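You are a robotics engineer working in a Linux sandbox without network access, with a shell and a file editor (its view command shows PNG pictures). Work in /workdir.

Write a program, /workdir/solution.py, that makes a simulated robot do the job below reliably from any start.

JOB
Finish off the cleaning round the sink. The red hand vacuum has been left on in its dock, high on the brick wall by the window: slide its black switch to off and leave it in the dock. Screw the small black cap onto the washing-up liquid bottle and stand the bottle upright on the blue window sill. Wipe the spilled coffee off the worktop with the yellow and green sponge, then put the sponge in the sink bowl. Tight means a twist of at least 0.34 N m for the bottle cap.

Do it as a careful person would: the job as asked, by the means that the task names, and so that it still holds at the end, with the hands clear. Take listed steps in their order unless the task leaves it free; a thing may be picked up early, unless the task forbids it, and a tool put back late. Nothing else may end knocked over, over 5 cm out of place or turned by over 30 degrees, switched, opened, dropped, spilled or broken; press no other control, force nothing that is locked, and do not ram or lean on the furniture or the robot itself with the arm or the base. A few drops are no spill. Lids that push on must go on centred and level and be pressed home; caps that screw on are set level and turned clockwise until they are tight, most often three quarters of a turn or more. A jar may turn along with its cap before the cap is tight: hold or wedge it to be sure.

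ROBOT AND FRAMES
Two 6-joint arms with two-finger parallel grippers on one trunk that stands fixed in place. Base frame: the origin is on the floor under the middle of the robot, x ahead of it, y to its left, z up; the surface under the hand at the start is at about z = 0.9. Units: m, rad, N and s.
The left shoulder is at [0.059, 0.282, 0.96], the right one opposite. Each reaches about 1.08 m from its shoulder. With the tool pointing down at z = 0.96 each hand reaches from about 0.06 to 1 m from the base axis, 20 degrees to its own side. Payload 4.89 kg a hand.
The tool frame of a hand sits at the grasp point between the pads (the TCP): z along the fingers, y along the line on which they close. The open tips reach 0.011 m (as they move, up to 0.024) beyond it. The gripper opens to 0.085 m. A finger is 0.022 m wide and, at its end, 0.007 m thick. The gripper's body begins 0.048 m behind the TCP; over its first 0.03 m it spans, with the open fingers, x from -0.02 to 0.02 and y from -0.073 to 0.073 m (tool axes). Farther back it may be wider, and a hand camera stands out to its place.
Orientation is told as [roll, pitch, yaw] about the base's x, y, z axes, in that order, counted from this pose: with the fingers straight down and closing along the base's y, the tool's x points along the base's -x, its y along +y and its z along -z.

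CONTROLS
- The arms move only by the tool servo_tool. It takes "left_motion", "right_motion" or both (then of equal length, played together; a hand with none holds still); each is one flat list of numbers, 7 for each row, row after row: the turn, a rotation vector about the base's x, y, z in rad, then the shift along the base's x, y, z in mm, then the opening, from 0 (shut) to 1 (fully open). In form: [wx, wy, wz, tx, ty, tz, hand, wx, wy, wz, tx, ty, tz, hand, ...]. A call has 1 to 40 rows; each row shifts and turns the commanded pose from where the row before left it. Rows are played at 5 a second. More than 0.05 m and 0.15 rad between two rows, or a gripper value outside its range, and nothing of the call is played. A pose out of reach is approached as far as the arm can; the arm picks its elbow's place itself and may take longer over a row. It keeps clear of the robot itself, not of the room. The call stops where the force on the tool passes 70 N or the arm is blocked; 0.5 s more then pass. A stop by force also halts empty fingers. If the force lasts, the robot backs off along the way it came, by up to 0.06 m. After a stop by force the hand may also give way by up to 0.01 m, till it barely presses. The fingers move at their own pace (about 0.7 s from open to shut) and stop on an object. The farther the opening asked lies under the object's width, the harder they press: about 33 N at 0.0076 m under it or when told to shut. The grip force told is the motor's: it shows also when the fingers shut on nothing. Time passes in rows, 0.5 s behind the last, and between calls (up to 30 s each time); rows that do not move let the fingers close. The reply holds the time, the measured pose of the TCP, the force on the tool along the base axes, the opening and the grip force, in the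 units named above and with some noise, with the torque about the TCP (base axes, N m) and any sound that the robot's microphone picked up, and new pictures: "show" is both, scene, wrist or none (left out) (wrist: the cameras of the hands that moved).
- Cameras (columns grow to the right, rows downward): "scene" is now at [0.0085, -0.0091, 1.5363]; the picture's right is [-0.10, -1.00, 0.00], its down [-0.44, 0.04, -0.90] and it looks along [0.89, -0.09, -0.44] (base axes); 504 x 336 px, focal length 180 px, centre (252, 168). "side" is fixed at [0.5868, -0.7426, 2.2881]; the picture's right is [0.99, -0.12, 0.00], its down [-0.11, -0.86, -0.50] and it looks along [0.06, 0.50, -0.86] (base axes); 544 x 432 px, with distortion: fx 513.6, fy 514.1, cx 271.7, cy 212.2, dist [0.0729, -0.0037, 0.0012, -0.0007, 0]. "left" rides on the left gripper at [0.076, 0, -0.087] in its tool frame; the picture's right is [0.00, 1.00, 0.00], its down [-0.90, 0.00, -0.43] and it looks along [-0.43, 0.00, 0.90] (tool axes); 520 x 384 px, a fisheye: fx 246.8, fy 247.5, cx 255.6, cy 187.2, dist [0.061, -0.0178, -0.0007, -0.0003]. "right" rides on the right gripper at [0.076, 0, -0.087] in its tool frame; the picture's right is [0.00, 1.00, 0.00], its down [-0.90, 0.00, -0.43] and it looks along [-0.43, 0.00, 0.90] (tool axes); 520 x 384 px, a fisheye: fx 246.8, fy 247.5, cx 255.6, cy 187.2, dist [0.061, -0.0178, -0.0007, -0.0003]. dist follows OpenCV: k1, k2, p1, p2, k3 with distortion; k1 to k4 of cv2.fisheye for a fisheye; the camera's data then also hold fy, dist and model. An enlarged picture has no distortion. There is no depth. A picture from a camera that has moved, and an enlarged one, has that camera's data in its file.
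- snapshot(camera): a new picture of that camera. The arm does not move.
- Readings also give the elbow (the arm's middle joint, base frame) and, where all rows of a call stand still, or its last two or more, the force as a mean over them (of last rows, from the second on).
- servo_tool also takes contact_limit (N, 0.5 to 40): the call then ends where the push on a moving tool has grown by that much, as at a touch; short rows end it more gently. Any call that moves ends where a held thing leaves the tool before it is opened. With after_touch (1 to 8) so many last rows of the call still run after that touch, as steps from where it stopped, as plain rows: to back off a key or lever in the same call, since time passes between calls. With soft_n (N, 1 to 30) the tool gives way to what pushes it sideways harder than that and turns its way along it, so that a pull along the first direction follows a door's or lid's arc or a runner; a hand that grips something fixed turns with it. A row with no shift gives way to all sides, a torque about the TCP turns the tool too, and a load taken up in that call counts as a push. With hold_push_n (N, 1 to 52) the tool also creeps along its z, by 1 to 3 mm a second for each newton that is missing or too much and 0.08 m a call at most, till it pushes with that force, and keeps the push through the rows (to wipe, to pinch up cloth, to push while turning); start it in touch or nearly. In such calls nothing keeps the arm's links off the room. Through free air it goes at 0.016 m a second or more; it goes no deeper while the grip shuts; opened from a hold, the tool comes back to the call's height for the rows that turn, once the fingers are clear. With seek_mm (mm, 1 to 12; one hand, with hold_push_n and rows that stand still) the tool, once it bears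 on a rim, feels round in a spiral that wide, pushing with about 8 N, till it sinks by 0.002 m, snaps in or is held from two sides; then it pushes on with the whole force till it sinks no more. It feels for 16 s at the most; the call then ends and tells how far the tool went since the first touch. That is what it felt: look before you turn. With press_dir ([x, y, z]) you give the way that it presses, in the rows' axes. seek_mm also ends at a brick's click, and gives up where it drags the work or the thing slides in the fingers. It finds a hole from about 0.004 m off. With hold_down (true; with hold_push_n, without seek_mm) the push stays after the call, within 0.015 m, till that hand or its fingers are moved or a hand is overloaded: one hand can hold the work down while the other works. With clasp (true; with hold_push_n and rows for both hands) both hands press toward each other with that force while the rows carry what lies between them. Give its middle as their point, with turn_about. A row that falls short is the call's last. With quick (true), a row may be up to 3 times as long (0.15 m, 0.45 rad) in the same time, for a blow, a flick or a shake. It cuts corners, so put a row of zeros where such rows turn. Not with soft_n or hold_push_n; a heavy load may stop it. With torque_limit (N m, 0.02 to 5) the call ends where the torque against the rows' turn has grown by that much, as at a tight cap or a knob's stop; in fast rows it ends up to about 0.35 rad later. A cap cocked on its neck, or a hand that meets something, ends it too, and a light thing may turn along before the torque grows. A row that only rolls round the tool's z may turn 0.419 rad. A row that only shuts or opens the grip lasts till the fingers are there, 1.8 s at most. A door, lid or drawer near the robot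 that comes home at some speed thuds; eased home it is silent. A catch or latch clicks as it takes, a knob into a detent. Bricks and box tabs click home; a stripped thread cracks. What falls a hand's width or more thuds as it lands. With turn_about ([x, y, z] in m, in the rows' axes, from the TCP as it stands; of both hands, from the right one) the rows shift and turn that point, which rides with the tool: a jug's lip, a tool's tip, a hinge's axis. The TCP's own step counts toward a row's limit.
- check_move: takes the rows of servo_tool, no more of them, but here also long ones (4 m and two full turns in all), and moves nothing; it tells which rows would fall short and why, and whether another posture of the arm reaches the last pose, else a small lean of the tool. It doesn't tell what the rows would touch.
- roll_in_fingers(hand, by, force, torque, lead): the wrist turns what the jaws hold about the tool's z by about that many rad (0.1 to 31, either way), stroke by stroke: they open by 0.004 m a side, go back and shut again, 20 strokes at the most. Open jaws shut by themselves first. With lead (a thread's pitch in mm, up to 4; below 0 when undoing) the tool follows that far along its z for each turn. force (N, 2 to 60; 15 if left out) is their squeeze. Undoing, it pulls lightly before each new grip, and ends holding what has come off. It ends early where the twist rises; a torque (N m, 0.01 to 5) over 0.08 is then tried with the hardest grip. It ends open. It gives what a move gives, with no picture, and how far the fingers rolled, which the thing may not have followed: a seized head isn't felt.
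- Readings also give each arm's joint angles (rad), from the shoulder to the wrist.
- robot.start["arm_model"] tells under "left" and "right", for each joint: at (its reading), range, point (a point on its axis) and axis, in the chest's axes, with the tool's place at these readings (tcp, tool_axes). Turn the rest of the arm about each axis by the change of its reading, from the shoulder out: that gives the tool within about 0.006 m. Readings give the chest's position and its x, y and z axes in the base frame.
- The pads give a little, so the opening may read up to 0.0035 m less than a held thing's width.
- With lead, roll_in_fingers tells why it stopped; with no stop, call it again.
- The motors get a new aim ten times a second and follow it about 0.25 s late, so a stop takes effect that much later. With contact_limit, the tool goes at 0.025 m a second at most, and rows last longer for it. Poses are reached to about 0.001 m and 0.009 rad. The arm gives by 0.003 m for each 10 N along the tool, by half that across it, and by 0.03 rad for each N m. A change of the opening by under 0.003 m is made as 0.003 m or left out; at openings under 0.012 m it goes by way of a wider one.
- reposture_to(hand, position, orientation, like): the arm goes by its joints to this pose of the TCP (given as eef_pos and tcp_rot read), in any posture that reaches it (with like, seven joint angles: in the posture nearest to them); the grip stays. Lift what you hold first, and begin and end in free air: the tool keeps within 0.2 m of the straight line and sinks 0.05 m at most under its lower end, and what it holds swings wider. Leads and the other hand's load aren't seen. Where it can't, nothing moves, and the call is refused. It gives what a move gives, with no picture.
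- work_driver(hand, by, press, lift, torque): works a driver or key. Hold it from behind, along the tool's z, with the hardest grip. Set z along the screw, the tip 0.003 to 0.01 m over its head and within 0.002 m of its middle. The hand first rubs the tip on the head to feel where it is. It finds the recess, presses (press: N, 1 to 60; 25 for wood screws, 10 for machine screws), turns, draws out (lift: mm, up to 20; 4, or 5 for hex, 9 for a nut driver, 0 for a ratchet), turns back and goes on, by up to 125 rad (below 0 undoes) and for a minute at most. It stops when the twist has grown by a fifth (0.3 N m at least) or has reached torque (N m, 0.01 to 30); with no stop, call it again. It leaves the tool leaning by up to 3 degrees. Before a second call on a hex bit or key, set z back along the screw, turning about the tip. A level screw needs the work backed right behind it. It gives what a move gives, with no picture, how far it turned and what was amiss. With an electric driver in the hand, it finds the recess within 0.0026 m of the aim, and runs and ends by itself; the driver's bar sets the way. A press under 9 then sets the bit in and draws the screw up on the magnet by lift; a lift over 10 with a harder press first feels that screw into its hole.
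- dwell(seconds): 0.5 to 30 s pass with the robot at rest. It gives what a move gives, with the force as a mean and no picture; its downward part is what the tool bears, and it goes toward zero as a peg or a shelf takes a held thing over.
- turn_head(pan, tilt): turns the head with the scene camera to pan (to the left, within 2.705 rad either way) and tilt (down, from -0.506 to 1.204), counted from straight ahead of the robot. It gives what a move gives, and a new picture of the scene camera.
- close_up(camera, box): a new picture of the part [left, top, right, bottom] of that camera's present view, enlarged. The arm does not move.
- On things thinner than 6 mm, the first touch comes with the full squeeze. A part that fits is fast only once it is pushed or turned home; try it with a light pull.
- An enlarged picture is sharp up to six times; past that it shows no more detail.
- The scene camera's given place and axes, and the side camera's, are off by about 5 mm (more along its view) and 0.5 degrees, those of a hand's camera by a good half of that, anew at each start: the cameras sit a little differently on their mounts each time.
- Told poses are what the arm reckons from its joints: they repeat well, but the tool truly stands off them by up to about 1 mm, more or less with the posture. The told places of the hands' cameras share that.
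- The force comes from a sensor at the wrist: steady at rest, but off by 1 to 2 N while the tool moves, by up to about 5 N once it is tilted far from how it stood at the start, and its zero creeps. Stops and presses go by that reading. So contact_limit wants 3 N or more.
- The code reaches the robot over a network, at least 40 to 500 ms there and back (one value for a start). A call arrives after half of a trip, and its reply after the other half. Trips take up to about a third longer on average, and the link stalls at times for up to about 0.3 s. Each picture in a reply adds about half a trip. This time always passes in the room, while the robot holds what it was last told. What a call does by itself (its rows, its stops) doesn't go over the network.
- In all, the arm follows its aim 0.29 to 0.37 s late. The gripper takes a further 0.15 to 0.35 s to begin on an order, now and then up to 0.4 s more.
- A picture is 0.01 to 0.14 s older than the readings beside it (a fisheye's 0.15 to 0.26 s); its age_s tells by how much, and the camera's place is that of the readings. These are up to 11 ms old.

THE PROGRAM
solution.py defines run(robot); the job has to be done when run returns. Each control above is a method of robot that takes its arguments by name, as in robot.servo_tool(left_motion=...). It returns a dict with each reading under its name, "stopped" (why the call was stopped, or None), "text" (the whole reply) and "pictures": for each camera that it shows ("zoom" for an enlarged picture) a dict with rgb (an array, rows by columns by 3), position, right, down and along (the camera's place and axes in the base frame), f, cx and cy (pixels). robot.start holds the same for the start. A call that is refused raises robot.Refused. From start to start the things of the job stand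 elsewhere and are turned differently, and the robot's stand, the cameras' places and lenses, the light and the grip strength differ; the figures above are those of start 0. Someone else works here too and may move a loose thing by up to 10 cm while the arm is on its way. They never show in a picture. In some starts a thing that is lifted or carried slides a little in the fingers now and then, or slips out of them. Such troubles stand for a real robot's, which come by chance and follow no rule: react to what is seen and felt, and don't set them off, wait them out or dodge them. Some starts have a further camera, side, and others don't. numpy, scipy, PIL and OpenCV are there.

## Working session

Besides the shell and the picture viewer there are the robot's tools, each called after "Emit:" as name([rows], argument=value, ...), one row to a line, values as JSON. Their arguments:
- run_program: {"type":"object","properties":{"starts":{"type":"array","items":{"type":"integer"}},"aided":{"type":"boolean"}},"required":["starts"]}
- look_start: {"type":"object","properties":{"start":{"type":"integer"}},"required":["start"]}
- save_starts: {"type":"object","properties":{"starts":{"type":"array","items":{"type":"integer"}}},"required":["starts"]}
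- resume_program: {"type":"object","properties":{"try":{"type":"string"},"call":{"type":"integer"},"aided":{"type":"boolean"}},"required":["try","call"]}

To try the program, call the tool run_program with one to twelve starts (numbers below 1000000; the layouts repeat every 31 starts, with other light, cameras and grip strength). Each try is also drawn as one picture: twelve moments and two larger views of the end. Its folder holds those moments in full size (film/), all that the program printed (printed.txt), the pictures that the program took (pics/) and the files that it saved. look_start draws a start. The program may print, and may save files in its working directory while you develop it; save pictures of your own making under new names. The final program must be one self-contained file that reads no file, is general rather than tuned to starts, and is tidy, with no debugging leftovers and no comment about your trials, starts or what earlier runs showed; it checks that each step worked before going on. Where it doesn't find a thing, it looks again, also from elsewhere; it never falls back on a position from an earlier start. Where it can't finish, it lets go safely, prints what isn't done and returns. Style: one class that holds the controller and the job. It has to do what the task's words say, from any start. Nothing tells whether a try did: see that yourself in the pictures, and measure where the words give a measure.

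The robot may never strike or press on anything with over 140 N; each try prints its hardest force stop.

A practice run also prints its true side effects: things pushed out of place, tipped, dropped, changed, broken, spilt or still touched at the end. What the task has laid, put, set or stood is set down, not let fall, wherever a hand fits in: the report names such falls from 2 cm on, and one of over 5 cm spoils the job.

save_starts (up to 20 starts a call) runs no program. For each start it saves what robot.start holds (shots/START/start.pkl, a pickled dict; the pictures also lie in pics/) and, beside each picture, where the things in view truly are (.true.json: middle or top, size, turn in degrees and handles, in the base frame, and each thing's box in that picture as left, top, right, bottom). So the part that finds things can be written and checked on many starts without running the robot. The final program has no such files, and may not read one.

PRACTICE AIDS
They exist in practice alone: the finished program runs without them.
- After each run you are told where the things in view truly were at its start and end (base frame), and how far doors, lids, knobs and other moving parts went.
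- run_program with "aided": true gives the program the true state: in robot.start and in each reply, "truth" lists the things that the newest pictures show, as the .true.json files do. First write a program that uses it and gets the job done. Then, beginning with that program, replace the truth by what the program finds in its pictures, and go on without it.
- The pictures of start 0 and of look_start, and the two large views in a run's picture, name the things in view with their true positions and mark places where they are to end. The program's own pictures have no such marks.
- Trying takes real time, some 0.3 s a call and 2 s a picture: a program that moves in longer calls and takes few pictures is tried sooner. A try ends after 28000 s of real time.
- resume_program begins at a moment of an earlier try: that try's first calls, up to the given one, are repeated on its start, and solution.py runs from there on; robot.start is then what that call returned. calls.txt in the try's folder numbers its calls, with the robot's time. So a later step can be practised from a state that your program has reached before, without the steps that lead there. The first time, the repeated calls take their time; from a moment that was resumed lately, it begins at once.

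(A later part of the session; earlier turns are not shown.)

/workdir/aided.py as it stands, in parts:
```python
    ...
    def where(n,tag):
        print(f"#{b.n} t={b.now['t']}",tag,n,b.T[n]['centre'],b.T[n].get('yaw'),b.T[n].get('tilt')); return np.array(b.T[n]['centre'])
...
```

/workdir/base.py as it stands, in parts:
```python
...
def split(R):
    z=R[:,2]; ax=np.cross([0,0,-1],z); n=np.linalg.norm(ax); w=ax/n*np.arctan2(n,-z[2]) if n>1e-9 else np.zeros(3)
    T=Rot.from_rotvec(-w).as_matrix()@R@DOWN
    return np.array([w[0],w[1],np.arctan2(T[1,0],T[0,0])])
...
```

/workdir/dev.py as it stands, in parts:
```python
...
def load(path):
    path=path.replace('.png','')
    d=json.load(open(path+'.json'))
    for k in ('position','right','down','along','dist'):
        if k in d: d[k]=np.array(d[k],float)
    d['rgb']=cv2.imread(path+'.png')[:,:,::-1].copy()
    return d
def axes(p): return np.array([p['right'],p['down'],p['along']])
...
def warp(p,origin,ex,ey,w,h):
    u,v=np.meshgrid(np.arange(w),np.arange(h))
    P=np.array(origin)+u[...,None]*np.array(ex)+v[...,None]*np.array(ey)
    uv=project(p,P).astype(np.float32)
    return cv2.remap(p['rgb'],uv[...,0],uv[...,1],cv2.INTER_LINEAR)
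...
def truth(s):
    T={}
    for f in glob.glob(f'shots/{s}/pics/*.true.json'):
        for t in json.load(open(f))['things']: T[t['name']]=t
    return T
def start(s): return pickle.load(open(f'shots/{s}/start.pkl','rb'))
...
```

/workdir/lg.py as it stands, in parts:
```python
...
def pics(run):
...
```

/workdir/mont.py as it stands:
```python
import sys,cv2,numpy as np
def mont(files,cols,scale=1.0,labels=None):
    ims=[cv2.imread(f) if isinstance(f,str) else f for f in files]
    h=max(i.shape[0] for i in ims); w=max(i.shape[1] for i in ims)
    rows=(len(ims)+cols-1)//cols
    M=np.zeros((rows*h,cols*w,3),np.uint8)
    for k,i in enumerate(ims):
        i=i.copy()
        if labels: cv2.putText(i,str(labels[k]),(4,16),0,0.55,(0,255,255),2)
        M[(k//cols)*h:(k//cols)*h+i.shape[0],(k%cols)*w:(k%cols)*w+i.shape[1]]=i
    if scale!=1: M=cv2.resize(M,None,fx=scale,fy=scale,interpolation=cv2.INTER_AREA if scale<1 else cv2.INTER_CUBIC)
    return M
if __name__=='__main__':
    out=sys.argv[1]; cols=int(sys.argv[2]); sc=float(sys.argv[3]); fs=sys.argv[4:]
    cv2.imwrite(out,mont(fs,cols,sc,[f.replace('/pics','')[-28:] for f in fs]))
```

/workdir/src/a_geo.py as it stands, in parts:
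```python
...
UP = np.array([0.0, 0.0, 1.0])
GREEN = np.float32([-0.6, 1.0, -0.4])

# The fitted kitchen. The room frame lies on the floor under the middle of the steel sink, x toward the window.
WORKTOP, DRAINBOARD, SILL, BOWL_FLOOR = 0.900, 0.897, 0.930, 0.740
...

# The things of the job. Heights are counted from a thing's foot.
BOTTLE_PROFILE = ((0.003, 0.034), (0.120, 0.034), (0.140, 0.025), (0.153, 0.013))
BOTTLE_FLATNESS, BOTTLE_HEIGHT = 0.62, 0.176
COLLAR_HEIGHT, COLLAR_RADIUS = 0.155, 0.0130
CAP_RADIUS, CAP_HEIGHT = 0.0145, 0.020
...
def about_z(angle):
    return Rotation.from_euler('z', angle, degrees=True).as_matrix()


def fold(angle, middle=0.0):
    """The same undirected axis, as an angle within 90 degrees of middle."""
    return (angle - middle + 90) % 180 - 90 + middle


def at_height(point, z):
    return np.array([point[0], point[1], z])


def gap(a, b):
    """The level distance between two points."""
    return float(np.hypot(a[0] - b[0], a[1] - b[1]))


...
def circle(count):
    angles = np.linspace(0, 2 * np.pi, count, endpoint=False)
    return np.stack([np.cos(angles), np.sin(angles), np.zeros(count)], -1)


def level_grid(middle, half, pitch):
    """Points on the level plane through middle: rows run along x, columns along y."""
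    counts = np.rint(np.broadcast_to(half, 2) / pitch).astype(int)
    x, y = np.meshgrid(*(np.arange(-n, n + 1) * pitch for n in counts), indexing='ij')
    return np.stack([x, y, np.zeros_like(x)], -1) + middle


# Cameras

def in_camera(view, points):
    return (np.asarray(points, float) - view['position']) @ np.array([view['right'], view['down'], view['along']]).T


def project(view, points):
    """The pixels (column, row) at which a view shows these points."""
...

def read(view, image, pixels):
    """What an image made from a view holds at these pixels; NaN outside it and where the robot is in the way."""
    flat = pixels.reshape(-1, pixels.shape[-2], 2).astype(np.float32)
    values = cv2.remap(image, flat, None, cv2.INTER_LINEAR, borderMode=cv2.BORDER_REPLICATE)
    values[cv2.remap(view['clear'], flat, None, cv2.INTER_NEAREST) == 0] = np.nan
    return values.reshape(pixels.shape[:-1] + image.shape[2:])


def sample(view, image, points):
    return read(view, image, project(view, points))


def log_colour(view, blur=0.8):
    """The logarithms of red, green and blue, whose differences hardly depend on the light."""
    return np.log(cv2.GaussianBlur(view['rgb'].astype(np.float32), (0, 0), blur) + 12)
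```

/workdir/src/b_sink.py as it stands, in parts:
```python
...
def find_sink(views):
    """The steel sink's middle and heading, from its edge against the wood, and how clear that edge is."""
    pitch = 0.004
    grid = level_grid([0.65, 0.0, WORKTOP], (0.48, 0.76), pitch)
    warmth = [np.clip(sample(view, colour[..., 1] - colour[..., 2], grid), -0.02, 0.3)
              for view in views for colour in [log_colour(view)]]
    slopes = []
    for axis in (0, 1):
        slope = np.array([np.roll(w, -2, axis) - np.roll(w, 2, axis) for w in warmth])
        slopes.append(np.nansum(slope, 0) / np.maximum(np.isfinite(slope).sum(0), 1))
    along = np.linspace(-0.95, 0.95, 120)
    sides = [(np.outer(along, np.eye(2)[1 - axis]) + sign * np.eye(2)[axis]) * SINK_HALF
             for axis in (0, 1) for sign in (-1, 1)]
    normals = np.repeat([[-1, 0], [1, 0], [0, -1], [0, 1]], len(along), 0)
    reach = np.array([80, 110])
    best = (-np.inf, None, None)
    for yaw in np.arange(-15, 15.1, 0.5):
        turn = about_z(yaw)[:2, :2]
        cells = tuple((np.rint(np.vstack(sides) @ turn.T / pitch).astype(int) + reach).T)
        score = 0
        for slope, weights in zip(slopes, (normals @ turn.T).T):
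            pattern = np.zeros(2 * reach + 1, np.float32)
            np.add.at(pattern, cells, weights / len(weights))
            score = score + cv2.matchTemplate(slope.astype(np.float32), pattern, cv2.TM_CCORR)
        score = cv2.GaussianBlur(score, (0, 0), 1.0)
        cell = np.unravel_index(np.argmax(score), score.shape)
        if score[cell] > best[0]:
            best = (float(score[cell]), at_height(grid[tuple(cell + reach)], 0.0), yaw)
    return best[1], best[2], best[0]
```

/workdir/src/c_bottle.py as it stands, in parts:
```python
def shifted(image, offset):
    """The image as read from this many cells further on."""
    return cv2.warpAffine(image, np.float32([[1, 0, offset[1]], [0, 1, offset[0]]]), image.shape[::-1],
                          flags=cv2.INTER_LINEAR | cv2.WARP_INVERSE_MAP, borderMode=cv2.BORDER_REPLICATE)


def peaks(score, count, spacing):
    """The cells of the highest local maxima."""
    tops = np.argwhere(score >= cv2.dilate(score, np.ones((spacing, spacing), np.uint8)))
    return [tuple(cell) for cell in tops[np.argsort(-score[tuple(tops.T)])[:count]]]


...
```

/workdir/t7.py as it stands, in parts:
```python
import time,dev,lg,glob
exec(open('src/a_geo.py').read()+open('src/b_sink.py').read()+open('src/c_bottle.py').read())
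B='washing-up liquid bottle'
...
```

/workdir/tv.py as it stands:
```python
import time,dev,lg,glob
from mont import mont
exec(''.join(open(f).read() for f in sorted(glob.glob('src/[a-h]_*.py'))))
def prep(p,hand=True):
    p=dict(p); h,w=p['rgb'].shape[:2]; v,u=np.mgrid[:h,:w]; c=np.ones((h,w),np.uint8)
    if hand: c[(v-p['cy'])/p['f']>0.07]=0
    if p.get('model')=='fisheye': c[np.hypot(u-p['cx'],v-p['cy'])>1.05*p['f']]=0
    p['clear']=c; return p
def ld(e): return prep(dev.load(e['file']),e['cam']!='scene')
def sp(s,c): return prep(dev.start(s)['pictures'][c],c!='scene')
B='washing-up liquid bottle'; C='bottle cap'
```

View /workdir/v/a.png

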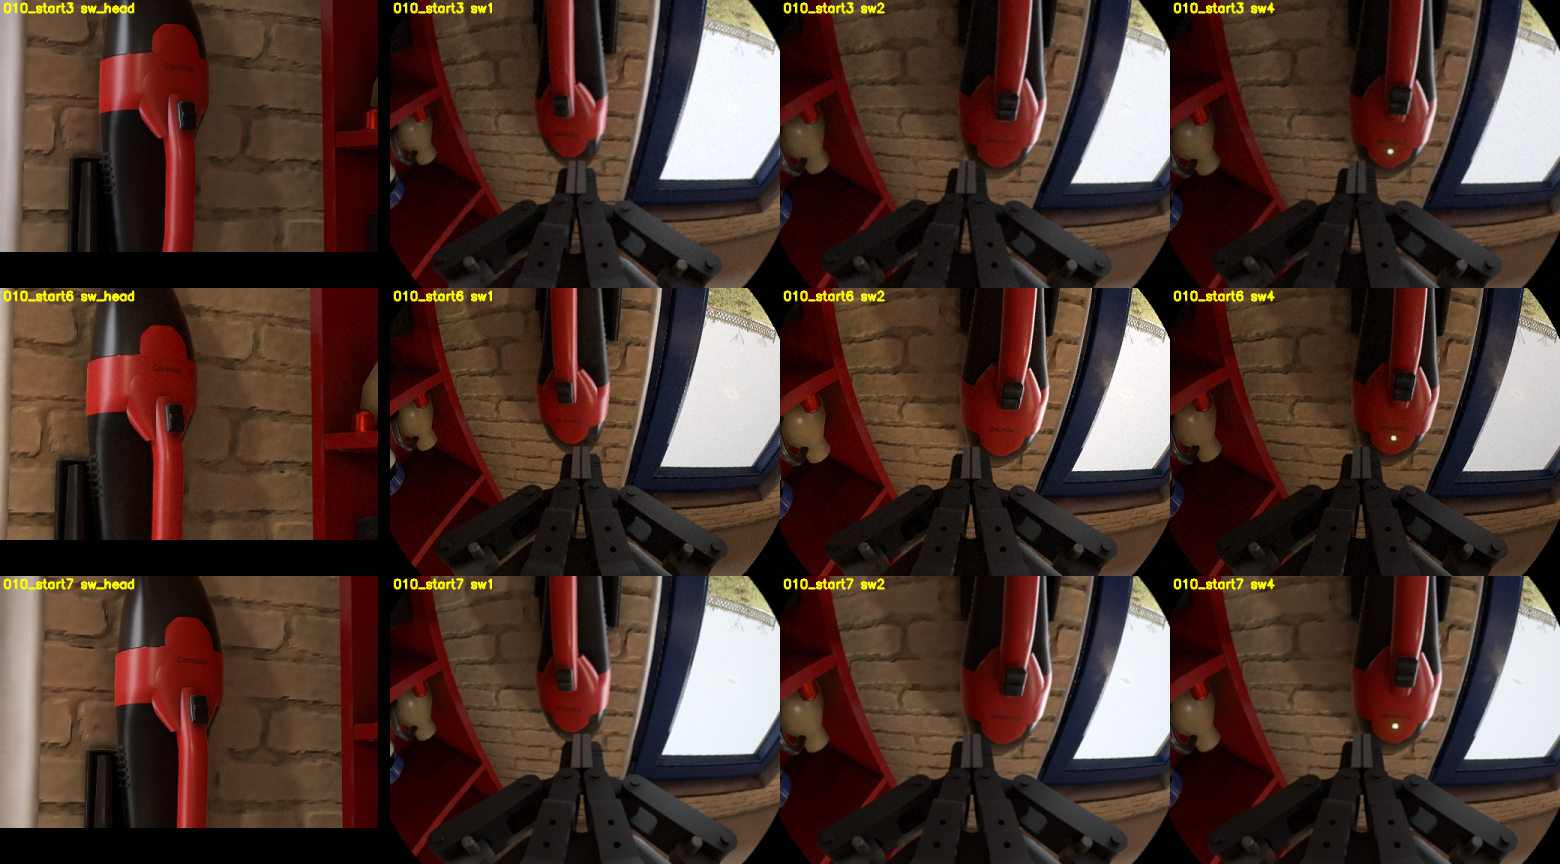

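```bash
cd /workdir && cat > src/e_rest.py <<'E'


def find_sponge(view, foot, half):
    """The sponge lying green side up within half of foot, as its foot and heading; None if it isn't seen."""
    pitch = 0.002
    grid = level_grid(foot + SPONGE_HEIGHT * UP, half + 0.07, pitch)
    colour = log_colour(view)
    green = np.nan_to_num(np.clip((sample(view, colour[..., 1] - colour[..., 0], grid) + 0.05) / 0.4, 0, 1), nan=0.3)
    cells = level_grid(np.zeros(3), 0.07, pitch)
    best = (-np.inf, None, None)
    for yaw in range(0, 180, 4):
        beyond = (np.abs(cells @ about_z(yaw))[..., :2] - SPONGE_HALF).max(-1)
        inside, around = (beyond < -0.001) & (beyond > -0.015), (beyond > 0.001) & (beyond < 0.012)
        score = cv2.filter2D(green, -1, inside / inside.sum() - around / around.sum())
        cell = np.unravel_index(np.argmax(score), score.shape)
        if score[cell] > best[0]:
            best = (score[cell], at_height(grid[cell], foot[2]), float(yaw))
    return best


def find_stains(view, middle, half):
    """The points of the worktop within half of middle that are brown with coffee, and the share of it that is seen."""
    grid = level_grid(middle, half, 0.002)
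    colour = sample(view, log_colour(view, 1.2), grid)
    seen = np.isfinite(colour[..., 0])
    if not seen.any():
        return np.zeros((0, 3)), 0.0
    red, green, blue = np.moveaxis(np.nan_to_num(colour - np.median(colour[seen], 0)), -1, 0)
    brown = ((red - blue > 0.25) & (red - green > 0.08) & (green - blue > 0.08)).astype(np.uint8)
    brown = cv2.morphologyEx(brown, cv2.MORPH_OPEN, np.ones((2, 2), np.uint8))
    return grid[brown > 0], float(seen.mean())


def find_switch(view, near, half):
    """Where the black switch on the red handle appears on the upright plane through near; None if it isn't seen."""
    pitch = 0.0005
    grid = near + level_grid(np.zeros(3), half + 0.03, pitch)[..., [2, 1, 0]]
    colour = log_colour(view, 0.6)
    red = np.nan_to_num(np.clip((sample(view, colour[..., 0] - colour[..., 1], grid) - 0.2) / 0.5, 0, 1), nan=0.4)

    def box(height, width, up=0.0, left=0.0):
        size = (2 * int(width / pitch / 2) + 1, 2 * int(height / pitch / 2) + 1)
        return shifted(cv2.blur(red, size), (up / pitch, left / pitch))

    ends = np.minimum(box(0.012, 0.012, up=0.022), box(0.012, 0.012, up=-0.022))
    sides = (box(0.024, 0.004, left=0.0125) + box(0.024, 0.004, left=-0.0125)) / 2
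    score = 0.7 * ends + 0.3 * sides - box(0.030, 0.019)
    cells = peaks(score, 2, 81)
    return grid[cells[0]], score[cells[0]], score[cells[1]]


def crossing(lines):
    """The point nearest to lines given by two points each, and how far it lies from the worst of them."""
    across = [np.eye(3) - np.outer(b - a, b - a) / np.sum((b - a) ** 2) for a, b in lines]
    point = np.linalg.solve(sum(across), sum(m @ a for m, (a, _) in zip(across, lines)))
    return point, max(np.linalg.norm(m @ (point - a)) for m, (a, _) in zip(across, lines))


def find_sill_edge(view, near):
    """The x at which the wooden worktop meets the blue sill, close to the point near; None if it isn't seen."""
    grid = level_grid(at_height(near, WORKTOP), (0.06, 0.04), 0.001)
    colour = log_colour(view)
    blue = np.tanh(sample(view, colour[..., 2] - colour[..., 0], grid) / 0.4)
    blue = np.where(np.isfinite(blue), blue, 0).mean(1)
    step = np.convolve(blue, np.r_[np.ones(12), 0, -np.ones(12)] / 12, 'valid')
    return grid[12 + np.argmax(step), 0, 0], step.max()
E
cat > t9.py <<'E'
from tv import *
for r in sorted(glob.glob('runs/009*')+glob.glob('runs/010*')):
    s=int(r.split('start')[1]); dy=dev.truth(s)['window sill']['top'][1]-0.05; P=lg.pics(r); o=[]; lines=[]
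    sw=np.array([0.804,-0.442+dy,1.684])
    for e in P:
        if e['tag'] in ('sw_head','sw1','sw2','sw4'):
            p=ld(e); q,a,b=find_switch(p,sw+[0.006,0.01,-0.01],0.1); o.append('%s %s %.2f %.2f'%(e['tag'],((q-sw)*1000).round(0)[1:],a,b))
            if e['tag'] in('sw1','sw2'): lines.append((p['position'],q))
    X,res=crossing(lines); print(s,*o,((X-sw)*1000).round(0),round(res*1000,1))
for r in sorted(glob.glob('runs/010*')):
    s=int(r.split('start')[1]); dy=dev.truth(s)['window sill']['top'][1]-0.05; P=lg.pics(r); o=[]
    for e in P:
        if e['tag'] in ('right_head','sp_high','sp_low'):
            t=dev.truth(s)['sponge']; cs=np.array(t['corners']); d=max((cs[0]-cs[3],cs[0]-cs[1]),key=lambda v:np.hypot(v[0],v[1]))
            q,f,y=find_sponge(ld(e),np.array([0.62,-0.5+dy,0.9]),0.22); o.append('%s %.2f %s %.0f'%(e['tag'],q,((f-t['centre'])*1000).round(0)[:2],fold(y-np.degrees(np.arctan2(d[1],d[0])))))
        if e['tag'] in ('right_head','sp_check'):
            q,seen=find_stains(ld(e),np.array([0.57,-0.52+dy,0.9]),(0.2,0.17)); o.append('stain %d %.2f %s'%(len(q),seen,(q.mean(0)-[0,dy,0]).round(3)[:2] if len(q) else ''))
        if e['tag'] in ('carry_pre','bot_hover','sill_head'): o.append('sill %.3f %.2f'%find_sill_edge(ld(e),np.array([0.93,0.26+dy,0])))
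    print(s,*o)
E
python3 t9.py
```

```text
1 sw_head [ 5. -4.] 0.76 0.13 sw1 [-1.  0.] 0.72 0.31 sw2 [-1. -2.] 0.81 0.18 sw4 [-1. -8.] 0.82 0.18 [ 4. -1. -2.] 1.3
2 sw_head [-2. -6.] 0.68 0.12 sw1 [ 4. -2.] 0.69 0.28 sw2 [1. 0.] 0.70 0.18 sw4 [-1. -6.] 0.69 0.17 [14.  2.  4.] 1.0
4 sw_head [ 3. -4.] 0.76 0.17 sw1 [5. 0.] 0.73 0.28 sw2 [3. 0.] 0.80 0.17 sw4 [ 3. -6.] 0.80 0.18 [13.  4.  4.] 0.2
3 sw_head [ 0. 13.] 0.72 0.17 sw1 [0. 1.] 0.69 0.27 sw2 [-3.  1.] 0.76 0.18 sw4 [-3. -5.] 0.76 0.18 [15. -2.  6.] 0.1
5 sw_head [2. 2.] 0.76 0.15 sw1 [-2.  2.] 0.74 0.28 sw2 [-2. -2.] 0.83 0.18 sw4 [ -1. -10.] 0.81 0.17 [ 6. -2. -1.] 1.8
6 sw_head [14. -3.] 0.67 0.15 sw1 [ 3. -0.] 0.66 0.27 sw2 [-2. -0.] 0.70 0.17 sw4 [-1. -6.] 0.73 0.17 [18.  0.  5.] 0.0
7 sw_head [-14.  -4.] 0.73 0.12 sw1 [ 3. -2.] 0.72 0.28 sw2 [ 2. -2.] 0.78 0.17 sw4 [ 1. -8.] 0.77 0.16 [ 9.  2. -0.] 0.2
8 sw_head [4. 7.] 0.73 0.15 sw1 [-1. -0.] 0.73 0.30 sw2 [ 2. -2.] 0.85 0.18 sw4 [  2. -10.] 0.84 0.17 [ 1.  1. -4.] 0.4
9 sw_head [13.  6.] 0.74 0.13 sw1 [-2.  1.] 0.74 0.28 sw2 [ 0. -1.] 0.84 0.16 sw4 [ 1. -8.] 0.84 0.17 [ 0. -1. -3.] 0.9
3 right_head 0.62 [15. -2.] 2 stain 1496 0.73 [ 0.546 -0.457] sill 0.944 1.08 sill 0.958 0.36 sill 0.964 1.54 sp_high 0.95 [ 1. -4.] -2 sp_low 0.57 [ 3. -2.] -2 stain 0 0.54 
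5 right_head 0.66 [-5.  3.] -2 stain 1447 0.74 [ 0.524 -0.454] sill 0.948 1.08 sill 0.978 0.30 sill 0.947 1.56 sp_high 0.94 [-1. -3.] 2 sp_low 0.57 [-3. -3.] 2 stain 0 0.54 
6 right_head 0.68 [-5. 17.] 1 stain 1442 0.76 [ 0.529 -0.445] sill 0.940 1.32 sill 0.952 0.39 sill 0.935 1.57 sp_high 0.93 [ 1. -1.] 1 sp_low 0.58 [ 1. -1.] 1 stain 4 0.54 [ 0.449 -0.653]
7 right_head 0.59 [-18.  -4.] -2 stain 1413 0.72 [ 0.512 -0.457] sill 0.944 1.14 sill 0.969 0.39 sill 0.933 1.61 sp_high 0.95 [-2.  0.] -2 sp_low 0.60 [-2.  4.] -2 stain 0 0.54 
8 right_head 0.64 [1. 3.] 2 stain 1476 0.78 [ 0.53  -0.452] sill 0.912 0.58 sill 0.978 0.23 sill 0.953 1.53 sp_high 0.93 [-1. -1.] 2 sp_low 0.56 [-1. -3.] -2 stain 0 0.54 
9 right_head 0.66 [ 8. 13.] 0 stain 1453 0.73 [ 0.545 -0.448] sill 0.894 0.45 sill 0.978 0.33 sill 0.950 1.51 sp_high 0.94 [-2. -1.] 0 sp_low 0.58 [-4.  1.] -4 stain 12 0.54 [ 0.436 -0.667]
```

```bash
cd /workdir && grep -h CLICK runs/010*/printed.txt; grep -h touch runs/010*/printed.txt | cut -c1-80| head -6; python3 - <<'E'
import dev,numpy as np
st=dev.start(0); print([k for k in st])
for h in ('left','right'):
    m=st['arm_model'][h]; print(h,{k:np.round(v,3).tolist() for k,v in m.items()})
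E
```

```text
   sw [0.791, -0.4918, 1.6976] [-0.6  0.1  0.8] CLICK
   sw [0.7916, -0.4403, 1.6976] [-0.2 -0.3  0.9] CLICK
   sw [0.7909, -0.4902, 1.6986] [-0.4  0.2  0.3] CLICK
   sw [0.792, -0.4408, 1.698] [0.2 0.2 0.5] CLICK
   sw [0.7908, -0.4395, 1.6972] [-0.8 -0.   0.7] CLICK
   sw [0.7894, -0.44, 1.6972] [-0.9  0.7  3.5] CLICK
#12 t=17.1 touch right p [0.7998, -0.4912, 1.7132] F [1.8, -3.1, -4.2] T [-0.13,
#12 t=16.0 touch right p [0.8011, -0.4397, 1.7149] F [-1.6, -3.7, -0.8] T [-0.22
#12 t=16.2 touch right p [0.8007, -0.4898, 1.7143] F [-3.0, 6.2, -8.0] T [0.17, 
#12 t=18.7 touch right p [0.8001, -0.4407, 1.7146] F [2.9, -0.6, 0.2] T [0.0, -0
#12 t=18.2 touch right p [0.7999, -0.4392, 1.7146] F [-2.2, -2.7, -0.2] T [-0.23
#12 t=17.4 touch right p [0.7984, -0.44, 1.7136] F [-0.5, 1.7, 2.5] T [0.24, 0.3
['stopped', 'text', 't', 'left_eef_pos', 'left_tcp_rot', 'left_contact_force', 'left_wrist_torque', 'left_width', 'left_grasp_force', 'left_joint angles', 'left_elbow', 'right_eef_pos', 'right_tcp_rot', 'right_contact_force', 'right_wrist_torque', 'right_width', 'right_grasp_force', 'right_joint angles', 'right_elbow', 'chest position', 'chest axes', 'head pan, tilt', 'pictures', 'arm_model']Traceback (most recent call last):
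  File "<stdin>", line 4, in <module>
    return _wrapfunc(a, 'round', decimals=decimals, out=out)
    return _wrapit(obj, method, *args, **kwds)
    result = getattr(arr, method)(*args, **kwds)
numpy._core._exceptions._UFuncOutputCastingError: Cannot cast ufunc 'multiply' output from dtype('float64') to dtype('bool') with casting rule 'same_kind'
```

```bash
cd /workdir && cat > t9.py <<'E'
from tv import *
ims=[]
for r,tag,z in (('010_start7','sp_high',0.94),('010_start7','sp_high',1.1),('010_start3','sp_high',0.9)):
    s=int(r.split('start')[1]); dy=dev.truth(s)['window sill']['top'][1]-0.05
    e=[e for e in lg.pics(r) if e['tag']==tag][0]; p=dev.load(e['file'])
    im=dev.warp(p,(0.631+0.4,0.052+dy-0.35,z),(0,-0.001,0),(-0.001,0,0),520,520)
    ims.append(dev.grid(im,-0.35,-0.001,0.4,-0.001,0.05)[...,::-1])
cv2.imwrite('v/a.png',mont(ims,3,1))
E
python3 t9.py
```

```text
(no output)
```

View /workdir/v/a.png

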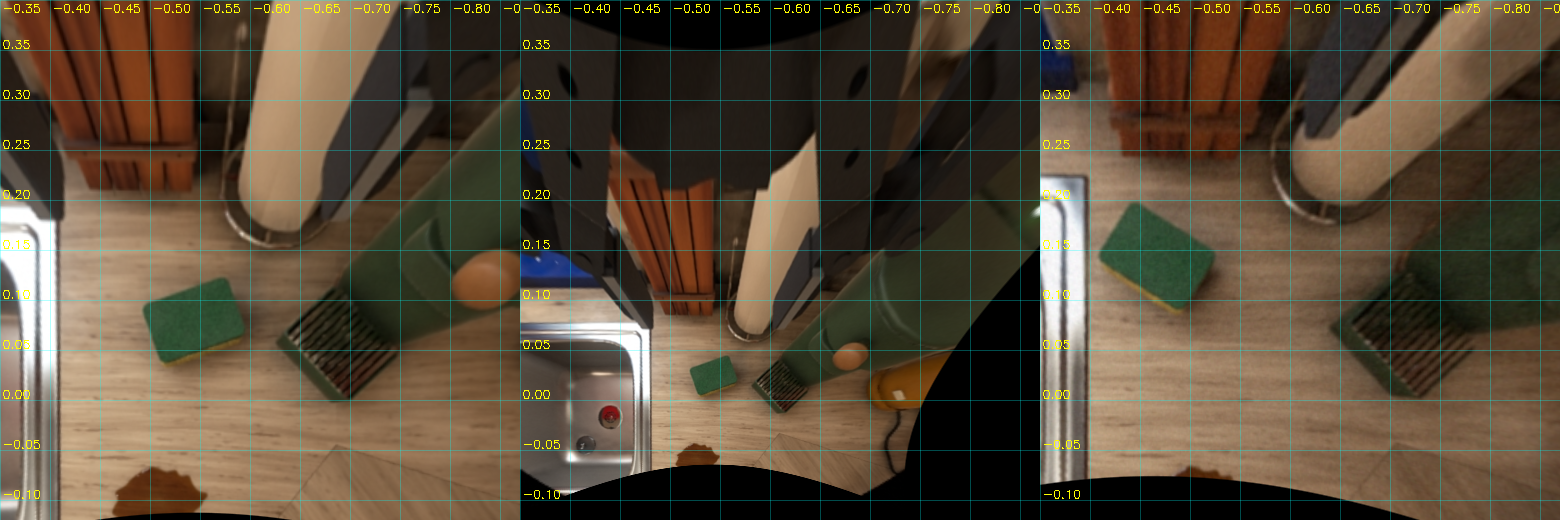

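```bash
cd /workdir && python3 - <<'E'
import dev,numpy as np
st=dev.start(0)
for h in ('left','right'):
    m=st['arm_model'][h]; print(h,m)
print(st['chest axes'],st['left_joint angles'],st['left_elbow'])
E
```

```text
left {'at': [0.00785, -0.06685, 0.0, 1.4111, 1.34425, 1.57184, 0.00855], 'range': [[-2.96706, 2.96706], [-1.65806, 1.95477], [0.0, 0.0], [0.03491, 2.86234], [-1.15192, 4.76475], [-2.96706, 2.96706], [-3.05433, 3.05433]], 'point': [[0.06, 0.42, 0.0], [0.0589, 0.282, 0.0], [0.0589, 0.282, 0.0], [0.0316, 0.4132, 0.4241], [0.4135, 0.4102, 0.5121], [0.4125, 0.2832, 0.5121], [0.5125, 0.2825, 0.4121]], 'axis': [[0.0, 0.0, -1.0], [0.0078, 1.0, 0.0], [0.0, 0.0, 0.0], [0.0078, 1.0, 0.0], [-0.0078, -1.0, 0.0], [1.0, -0.0078, 0.0], [0.0, -0.001, 1.0]], 'slides': [False, False, False, False, False, False, False], 'tcp': [0.5125, 0.2827, 0.27], 'tool_axes': [[-1.0, -0.0008, 0.0], [-0.0008, 1.0, 0.001], [0.0, 0.001, -1.0]]}
right {'at': [0.00942, -0.06702, 0.0, 1.41197, 1.346, 1.57115, 0.00855], 'range': [[-2.96706, 2.96706], [-1.65806, 1.95477], [0.0, 0.0], [0.03491, 2.86234], [-1.15192, 4.76475], [-2.96706, 2.96706], [-3.05433, 3.05433]], 'point': [[0.06, -0.42, 0.0], [0.0587, -0.282, 0.0], [0.0587, -0.282, 0.0], [0.0315, -0.4133, 0.424], [0.4135, -0.4097, 0.5118], [0.4124, -0.2827, 0.5118], [0.5124, -0.2818, 0.4119]], 'axis': [[0.0, 0.0, 1.0], [-0.0093, 1.0, 0.0], [0.0, 0.0, 0.0], [-0.0093, 1.0, 0.0], [0.0093, -1.0, 0.0], [-1.0, -0.0093, -0.0009], [0.0009, -0.0003, -1.0]], 'slides': [False, False, False, False, False, False, False], 'tcp': [0.5126, -0.2818, 0.2698], 'tool_axes': [[-1.0, -0.0007, -0.0009], [-0.0007, 1.0, -0.0003], [0.0009, -0.0003, -1.0]]}
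[[1.0, 0.0, 0.0], [0.0, 1.0, 0.0], [0.0, 0.0, 1.0]] [0.007, -0.066, 0.0, 1.412, 1.344, 1.573, 0.009] [0.032, 0.4129, 1.3839]
```

```bash
cd /workdir && python3 - <<'E'
g=open('src/a_geo.py').read()
a=g.index("# The fitted kitchen."); b=g.index("# The things of the job.")
g=g[:a]+'''# The fitted kitchen, in the room frame: its origin is on the floor under the middle of the steel sink, x points to the
# window and y to the left. The robot finds this frame in its pictures before it moves.
WORKTOP, DRAINBOARD, SILL, BOWL_FLOOR = 0.900, 0.897, 0.930, 0.740
SINK_HALF = (0.219, 0.388)
DRAINBOARD_MIDDLE = np.array([0.0, 0.215, DRAINBOARD])
RIGHT_WORKTOP, RIGHT_WORKTOP_HALF = np.array([-0.045, -0.53, WORKTOP]), (0.22, 0.14)
BOWL_MIDDLE = np.array([-0.01, -0.17, BOWL_FLOOR])
SILL_MIDDLE_X = 0.343
DOCK = np.array([0.176, -0.49, 1.70])
WASTE_KNOB, TAP_FOOT = np.array([-0.163, 0.027, WORKTOP]), np.array([0.153, 0.035, WORKTOP])

# What the arms keep off, as boxes: middle (x, y), half sizes (x, y), heading, bottom, top.
FURNITURE = (
    ((0.220, 0.850), (0.200, 0.397), 0, 1.215, 2.00),    # wall cabinet
    ((0.270, 0.650), (0.045, 0.250), 0, 0.900, 1.22),    # hand soap and pipes
    ((0.480, 0.000), (0.100, 1.200), 0, 0.900, 2.00),    # window and wall
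    ((0.153, 0.035), (0.020, 0.020), 0, 0.900, 1.20),    # tap
    ((0.153, -0.020), (0.022, 0.052), 0, 0.940, 1.05),   # tap lever
    ((0.116, -0.058), (0.110, 0.015), 69, 1.130, 1.20),  # tap spout
    ((-0.163, 0.027), (0.018, 0.018), 0, 0.900, 0.92),   # waste knob
    ((0.280, -0.488), (0.048, 0.062), 0, 0.900, 1.17),   # wooden block
    ((0.236, -0.639), (0.065, 0.065), 0, 0.900, 1.24),   # kitchen roll
    ((0.057, -0.688), (0.043, 0.043), -47, 0.900, 0.95),  # cup stand
    ((0.173, -0.812), (0.135, 0.050), -47, 0.900, 1.14),  # coffee machine
    ((0.065, -0.700), (0.050, 0.035), -47, 1.020, 1.14),  # its head
    ((-0.118, -0.958), (0.500, 0.150), 17, 1.410, 2.00),  # shelf
)

'''+g[b:]
g=g.replace('''# Cameras

''','''def gap_to_line(point, start, end):
    """The level distance from a point to the straight way between start and end."""
    way = (end - start)[:2]
    share = np.clip((point - start)[:2] @ way / max(way @ way, 1e-9), 0, 1)
    return gap(point, start + share * (end - start))


def crossing(lines):
    """The point nearest to lines given by two points each, and how far it lies from the worst of them."""
    across = [np.eye(3) - np.outer(b - a, b - a) / np.sum((b - a) ** 2) for a, b in lines]
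    point = np.linalg.solve(sum(across), sum(m @ a for m, (a, _) in zip(across, lines)))
    return point, max(np.linalg.norm(m @ (point - a)) for m, (a, _) in zip(across, lines))


def on_counter(point):
    """The point of the sink's top or of the worktop that lies straight under this one."""
    return at_height(point, DRAINBOARD if (np.abs(point[:2]) < SINK_HALF).all() else WORKTOP)


def hand_balls(position, axes, opening):
    """Balls (x, y, z, radius) that enclose a hand with its camera."""
    side = 0.0425 * opening
    balls = np.array([[0, side + 0.004, 0.002, 0.013], [0, -side - 0.004, 0.002, 0.013],
                      [0, side + 0.010, -0.030, 0.016], [0, -side - 0.010, -0.030, 0.016],
                      [0, 0.7 * side + 0.025, -0.060, 0.021], [0, -0.7 * side - 0.025, -0.060, 0.021],
                      [0, 0, -0.090, 0.042], [0, 0, -0.135, 0.043], [0, 0, -0.185, 0.048], [0, 0, -0.242, 0.060],
                      [0.080, 0, -0.100, 0.025], [-0.050, 0, -0.110, 0.025]])
    return np.c_[balls[:, :3] @ axes.T + position, balls[:, 3]]


def bottle_balls(foot):
    return np.array([[*(foot + height * UP), radius] for height, radius in
                     ((0.03, 0.036), (0.065, 0.036), (0.10, 0.036), (0.135, 0.027), (0.165, 0.016))])


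def clearance(balls, others):
    """The least distance from these balls to the furniture and to the other balls."""
    apart = np.linalg.norm(balls[:, None, :3] - others[:, :3], axis=-1) - balls[:, None, 3] - others[:, 3]
    least = apart.min(initial=1.0)
    for middle, half, yaw, bottom, top in FURNITURE:
        beyond = np.abs((balls[:, :3] - [*middle, (bottom + top) / 2]) @ about_z(yaw)) - [*half, (top - bottom) / 2]
        least = min(least, (np.linalg.norm(np.maximum(beyond, 0), axis=1) - balls[:, 3]).min())
    return least


# Cameras

''')
g=g.replace('''def read(view''','''def clear_pixels(view, balls, finger_line):
    """A mask of the pixels that show the room: not these balls, nor the camera's own fingers or its lens's rim."""
    rows, columns = np.indices(view['rgb'].shape[:2])
    clear = rows - view['cy'] < finger_line * view['f']
    if view.get('model') == 'fisheye':
        clear &= np.hypot(columns - view['cx'], rows - view['cy']) < 1.05 * view['f']
    clear = clear.astype(np.uint8)
    shell = np.vstack([np.roll(circle(12) @ about_z(15), k, 1) for k in range(3)])
    for ball in balls:
        points = ball[:3] + 1.1 * ball[3] * shell
        if in_camera(view, points)[:, 2].min() > 0.01:
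            cv2.fillConvexPoly(clear, cv2.convexHull(np.rint(project(view, points)).astype(np.int32)), 0)
    return clear


def read(view''')
open('src/a_geo.py','w').write(g)

s=open('src/b_sink.py').read()
s=s.replace('''"""The steel sink's middle and heading, from its edge against the wood, and how clear that edge is."""''','''"""The steel sink's middle and heading, from its edge against the wood; None if it isn't seen."""''')
s=s.replace("best = (-np.inf, None, None)","best, found = 0.055, None").replace('''        if score[cell] > best[0]:
            best = (float(score[cell]), at_height(grid[tuple(cell + reach)], 0.0), yaw)
    return best[1], best[2], best[0]''','''        if score[cell] > best:
            best, found = score[cell], (at_height(grid[tuple(cell + reach)], 0.0), yaw)
    return found''')
open('src/b_sink.py','w').write(s)
E
cat > src/c_bottle.py <<'E'


def shifted(image, offset):
    """The image as read from this many cells further on."""
    return cv2.warpAffine(image, np.float32([[1, 0, offset[1]], [0, 1, offset[0]]]), image.shape[::-1],
                          flags=cv2.INTER_LINEAR | cv2.WARP_INVERSE_MAP, borderMode=cv2.BORDER_REPLICATE)


def peaks(score, count, spacing):
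    """The cells of the highest local maxima."""
    score = score.astype(np.float32)
    tops = np.argwhere(score >= cv2.dilate(score, np.ones((spacing, spacing), np.uint8)))
    return [tuple(cell) for cell in tops[np.argsort(-score[tuple(tops.T)])[:count]]]


def collar_likeness(view, feet):
    """For each point of a level grid, how well the dark collar of a bottle standing there shows."""
    pitch = feet[1, 0, 0] - feet[0, 0, 0]
    grid = feet + COLLAR_HEIGHT * UP
    light = sample(view, log_colour(view, 0.5).mean(-1), grid)
    toward = view['position'] - grid.mean((0, 1))
    width = 0.0028 + 0.6 * np.linalg.norm(toward) / view['f']
    total, weights = 0, 0
    for way in circle(36):
        inner, ring, outer = (shifted(light, way * (COLLAR_RADIUS + step) / pitch) for step in (-width, 0, width))
        weight = 1.0 if way @ toward > -0.3 * np.hypot(*toward[:2]) else 0.3
        total = total + weight * np.nan_to_num(np.tanh((np.minimum(inner, outer) - ring) / 0.4))
        weights += weight
    return cv2.GaussianBlur(total / weights, (0, 0), 0.0005 / pitch)


def cap_likeness(view, feet):
    """For each point of a level grid, how well a cap standing there shows: round all round, dark and even."""
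    pitch = feet[1, 0, 0] - feet[0, 0, 0]
    toward = view['position'] - feet
    per_pixel = np.linalg.norm(toward.mean((0, 1))) / view['f']
    light = log_colour(view, max(0.6, 0.0006 / per_pixel)).mean(-1)
    low, top = sample(view, light, feet), sample(view, light, feet + CAP_HEIGHT * UP)
    slopes = [np.gradient(plane, axis=(0, 1)) for plane in (low, top)]
    slopes = [[np.nan_to_num(part / (np.hypot(*slope) + 8 * pitch)) for part in slope] for slope in slopes]
    outward = []
    for way in circle(32):
        skirt, rim = (shifted(np.float32(way[0] * x + way[1] * y), way * CAP_RADIUS / pitch) for x, y in slopes)
        outward.append(np.where(toward @ way > 0, np.maximum(skirt, rim), rim) ** 3)
    sectors = np.reshape(outward, (8, 4) + top.shape).mean(1)
    edge = np.sort([cv2.GaussianBlur(sector, (0, 0), 0.0008 / pitch) for sector in sectors], 0)[1:6].mean(0)
    size = 2 * int((0.85 * CAP_RADIUS - per_pixel) / pitch) + 1
    disc = cv2.getStructuringElement(cv2.MORPH_ELLIPSE, (size, size)).astype(np.float32)
    face = np.nan_to_num(top - np.percentile(light, 70), nan=1.0)
    mean, square = (cv2.filter2D(image, -1, disc / disc.sum()) for image in (face, face ** 2))
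    return edge - np.sqrt(np.maximum(square - mean ** 2, 0)) - 0.5 * np.maximum(mean + 0.4, 0)


def best_place(likeness, view, foot, half, pitch):
    """The place within half of foot at which a likeness is highest, and its value there."""
    feet = level_grid(foot, half + 0.02, pitch)
    score = np.where(np.abs(feet - foot).max(-1) <= half, likeness(view, feet), -1)
    cell = np.unravel_index(np.argmax(score), score.shape)
    return feet[cell], float(score[cell])


def outline_contrast(view, image, points, band):
    """Along the convex outline of the points, how much higher the image is just inside than just outside."""
    hull = cv2.convexHull(project(view, points).astype(np.float32))[:, 0]
    hull = np.vstack([hull, hull[:1]])
    run = np.r_[0, np.cumsum(np.linalg.norm(np.diff(hull, axis=0), axis=1))]
    edge = np.stack([np.interp(np.linspace(0, run[-1], 100, endpoint=False), run, hull[:, k]) for k in (0, 1)], -1)
    normal = (np.roll(edge, -1, 0) - np.roll(edge, 1, 0))[:, ::-1] * [1, -1]
    normal /= np.linalg.norm(normal, axis=1, keepdims=True) + 1e-9
    inside, outside = read(view, image, np.array([edge - band * normal, edge + band * normal]))
    return np.nan_to_num(inside - outside)


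def fit_bottle(view, foot):
    """The heading of the long side of a bottle standing at foot, and how well its pale green outline fits there."""
    colour = log_colour(view)
    green, light = colour @ GREEN, colour.mean(-1)
    per_mm = view['f'] / np.linalg.norm(view['position'] - foot - 0.1 * UP) / 1000
    fits = []
    for yaw in range(0, 180, 5):
        oval = circle(24) * [1, BOTTLE_FLATNESS, 0] @ about_z(yaw).T
        points = np.vstack([foot + oval * half + height * UP for height, half in BOTTLE_PROFILE])
        tint = np.tanh(outline_contrast(view, green, points, 1.5 + 3 * per_mm) / 0.05).mean()
        edge = np.tanh(np.abs(outline_contrast(view, light, points, 1 + per_mm)) / 0.2).mean()
        fits.append((tint + 0.5 * edge, float(yaw), float(tint)))
    return max(fits)[1:]


def find_bottle(view, foot, half, capped):
    """The bottle standing upright within half of foot, as its foot and heading; None if it isn't seen."""
    feet = level_grid(foot, half + 0.02, 0.001)
    top = cap_likeness(view, feet + (CAPPED_HEIGHT - CAP_HEIGHT) * UP) if capped else collar_likeness(view, feet)
    green = log_colour(view) @ GREEN
    size = 0.02 * view['f'] / np.linalg.norm(view['position'] - foot - 0.1 * UP)
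    green = np.tanh((green - cv2.GaussianBlur(green, (0, 0), 2.5 * size)) / 0.04)
    green = cv2.GaussianBlur(green, (0, 0), 0.5 * size)
    body = np.mean([np.nan_to_num(sample(view, green, feet + height * UP)) for height in (0.045, 0.085, 0.125)], 0)
    best, found = 0.65, None
    for cell in peaks(top + body, 5, 15):
        yaw, fit = fit_bottle(view, feet[cell])
        if top[cell] > 0.18 and fit > 0.28 and min(top[cell], 0.5) + fit > best:
            best, found = min(top[cell], 0.5) + fit, (feet[cell], yaw)
    return found


def find_caps(view, foot, half):
    """The places within half of foot where the cap may stand, the likeliest first."""
    feet = level_grid(foot, half + 0.02, 0.001)
    score = cap_likeness(view, feet)
    return [feet[cell] for cell in peaks(score, 3, 41) if score[cell] > 0.33 and gap(feet[cell], WASTE_KNOB) > 0.03]
E
rm src/d_cap.py
python3 - <<'E'
s=open('/workdir/src/e_rest.py').read()
s=s.replace("    best = (-np.inf, None, None)\n","    best, found = 0.5, None\n").replace('''        if score[cell] > best[0]:
            best = (score[cell], at_height(grid[cell], foot[2]), float(yaw))
    return best''','''        if score[cell] > best:
            best, found = score[cell], (at_height(grid[cell], foot[2]), float(yaw))
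    return found''')
s=s.replace('''    cells = peaks(score, 2, 81)
    return grid[cells[0]], score[cells[0]], score[cells[1]]''','''    cell = np.unravel_index(np.argmax(score), score.shape)
    return grid[cell] if score[cell] > 0.45 else None''')
a=s.index("def crossing")
s=s[:a]+'''def blue_share(view, spot):
    """How much of the sill round a spot shows its bare blue paint."""
    colour = log_colour(view)
    return float(np.mean(sample(view, colour[..., 2] - colour[..., 0], level_grid(spot, (0.02, 0.05), 0.002)) > 0.15))
'''
a=s.index("    brown = cv2.morphologyEx"); b=s.index("def find_switch")
s=s[:a]+'''    _, labels, patches, _ = cv2.connectedComponentsWithStats(brown)
    return grid[(labels > 0) & (patches[labels, cv2.CC_STAT_AREA] >= least / 0.002 ** 2)], float(seen.mean())


'''+s[b:]
s=s.replace('''def find_stains(view, middle, half):
    """The points of the worktop within half of middle that are brown with coffee, and the share of it that is seen."""''','''def find_coffee(view, middle, half, least):
    """The points within half of middle that lie in brown patches of at least this area, and the share that is seen."""''')
open('/workdir/src/e_rest.py','w').write(s)
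g=open('/workdir/src/a_geo.py').read()
g=g.replace("BOTTLE_FLATNESS, BOTTLE_HEIGHT = 0.62, 0.176","BOTTLE_FLATNESS, BOTTLE_HEIGHT, CAPPED_HEIGHT = 0.62, 0.176, 0.180")
open('/workdir/src/a_geo.py','w').write(g)
E
cat > t9.py <<'E'
from tv import *
for r in sorted(glob.glob('runs/009*')+glob.glob('runs/010*')):
    P=lg.pics(r); o=[]; ps=[]
    for e in P:
        if e['tag'] in ('ring','ring_zoom'):
            c=at_height(e['truth'][B]['centre'],0.897); q,sc=best_place(collar_likeness,ld(e),c,0.01,0.00025); ps.append((q-c)*1000); 
    if len(ps)>=4: print(r[5:],'ring',((ps[0]+ps[2])/2).round(1)[:2],'zoom',((ps[1]+ps[3])/2).round(1)[:2],'bias',(about_z(-90)@(ps[3]-ps[1])/2).round(1)[:2],round(sc,2),end=' ')
    for e in P:
        if e['tag'] in ('cap_low_zoom',):
            c=at_height(e['truth'][C]['centre'],0.897); q,sc=best_place(cap_likeness,ld(e),c,0.01,0.00025); print('cap',(about_z(60)@(c-q)*1000).round(1)[:2],round(sc,2),end=' ')
        if e['tag'] in ('capped','carry_pre','sill_done') and '010' in r:
            t=e['truth'][B]; c=np.array(t['centre']); c[2]=0.93 if c[2]>1 else 0.897; f=find_bottle(ld(e),c+[0.02,0.01,0],0.1,True)
            print(e['tag'],f and (((f[0]-c)*1000).round(0)[:2],fold(f[1]-t['yaw'])),end=' ')
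    print()
E
python3 t9.py
```

```text
009_start1 ring [-0.7 -0.4] zoom [-1.2 -0.3] bias [-1.  1.] 0.64 cap [-13.3  -3.6] -0.67 
009_start2 ring [0.  0.5] zoom [-0.4  0.5] bias [-0.3 -0.4] 0.65 cap [-13.3  -3.6] -0.7 
009_start4 ring [1.9 0.9] zoom [1.2 0.9] bias [-0.6  0.8] 0.68 cap [-13.3  -3.6] -0.7 
010_start3 ring [-0.5 -1.5] zoom [-0.5 -1.6] bias [-0.4 -0.7] 0.51 cap [-0.6  0.9] 0.34 capped (array([-2., -1.]), 10.0) carry_pre None sill_done None 
010_start5 ring [0.4 1.4] zoom [0.3 1.3] bias [-2.   0.7] 0.54 cap [1.8 0.1] 0.34 capped (array([0., 1.]), 5.0) carry_pre None sill_done None 
010_start6 ring [0.4 0.3] zoom [0.5 0.1] bias [ 0.1 -1.5] 0.54 cap [ 1.6 -1.2] 0.44 capped (array([-2.,  1.]), 9.0) carry_pre None sill_done None 
010_start7 ring [ 0.5 -1.4] zoom [ 0.4 -1.5] bias [-2.  -1.6] 0.53 cap [-0.4 -1.2] 0.43 capped (array([0., 0.]), 0.0) carry_pre None sill_done None 
010_start8 ring [-0.5 -0.6] zoom [-0.5 -0.8] bias [-1.  -0.7] 0.52 cap [1.  0.3] 0.42 capped (array([-2.,  1.]), 8.0) carry_pre None sill_done None 
010_start9 ring [-0.7  0.1] zoom [-0.9  0. ] bias [-1.  -2.9] 0.49 cap [ 1.3 -1.3] 0.36 capped (array([-2.,  3.]), 5.0) carry_pre None sill_done None 
```

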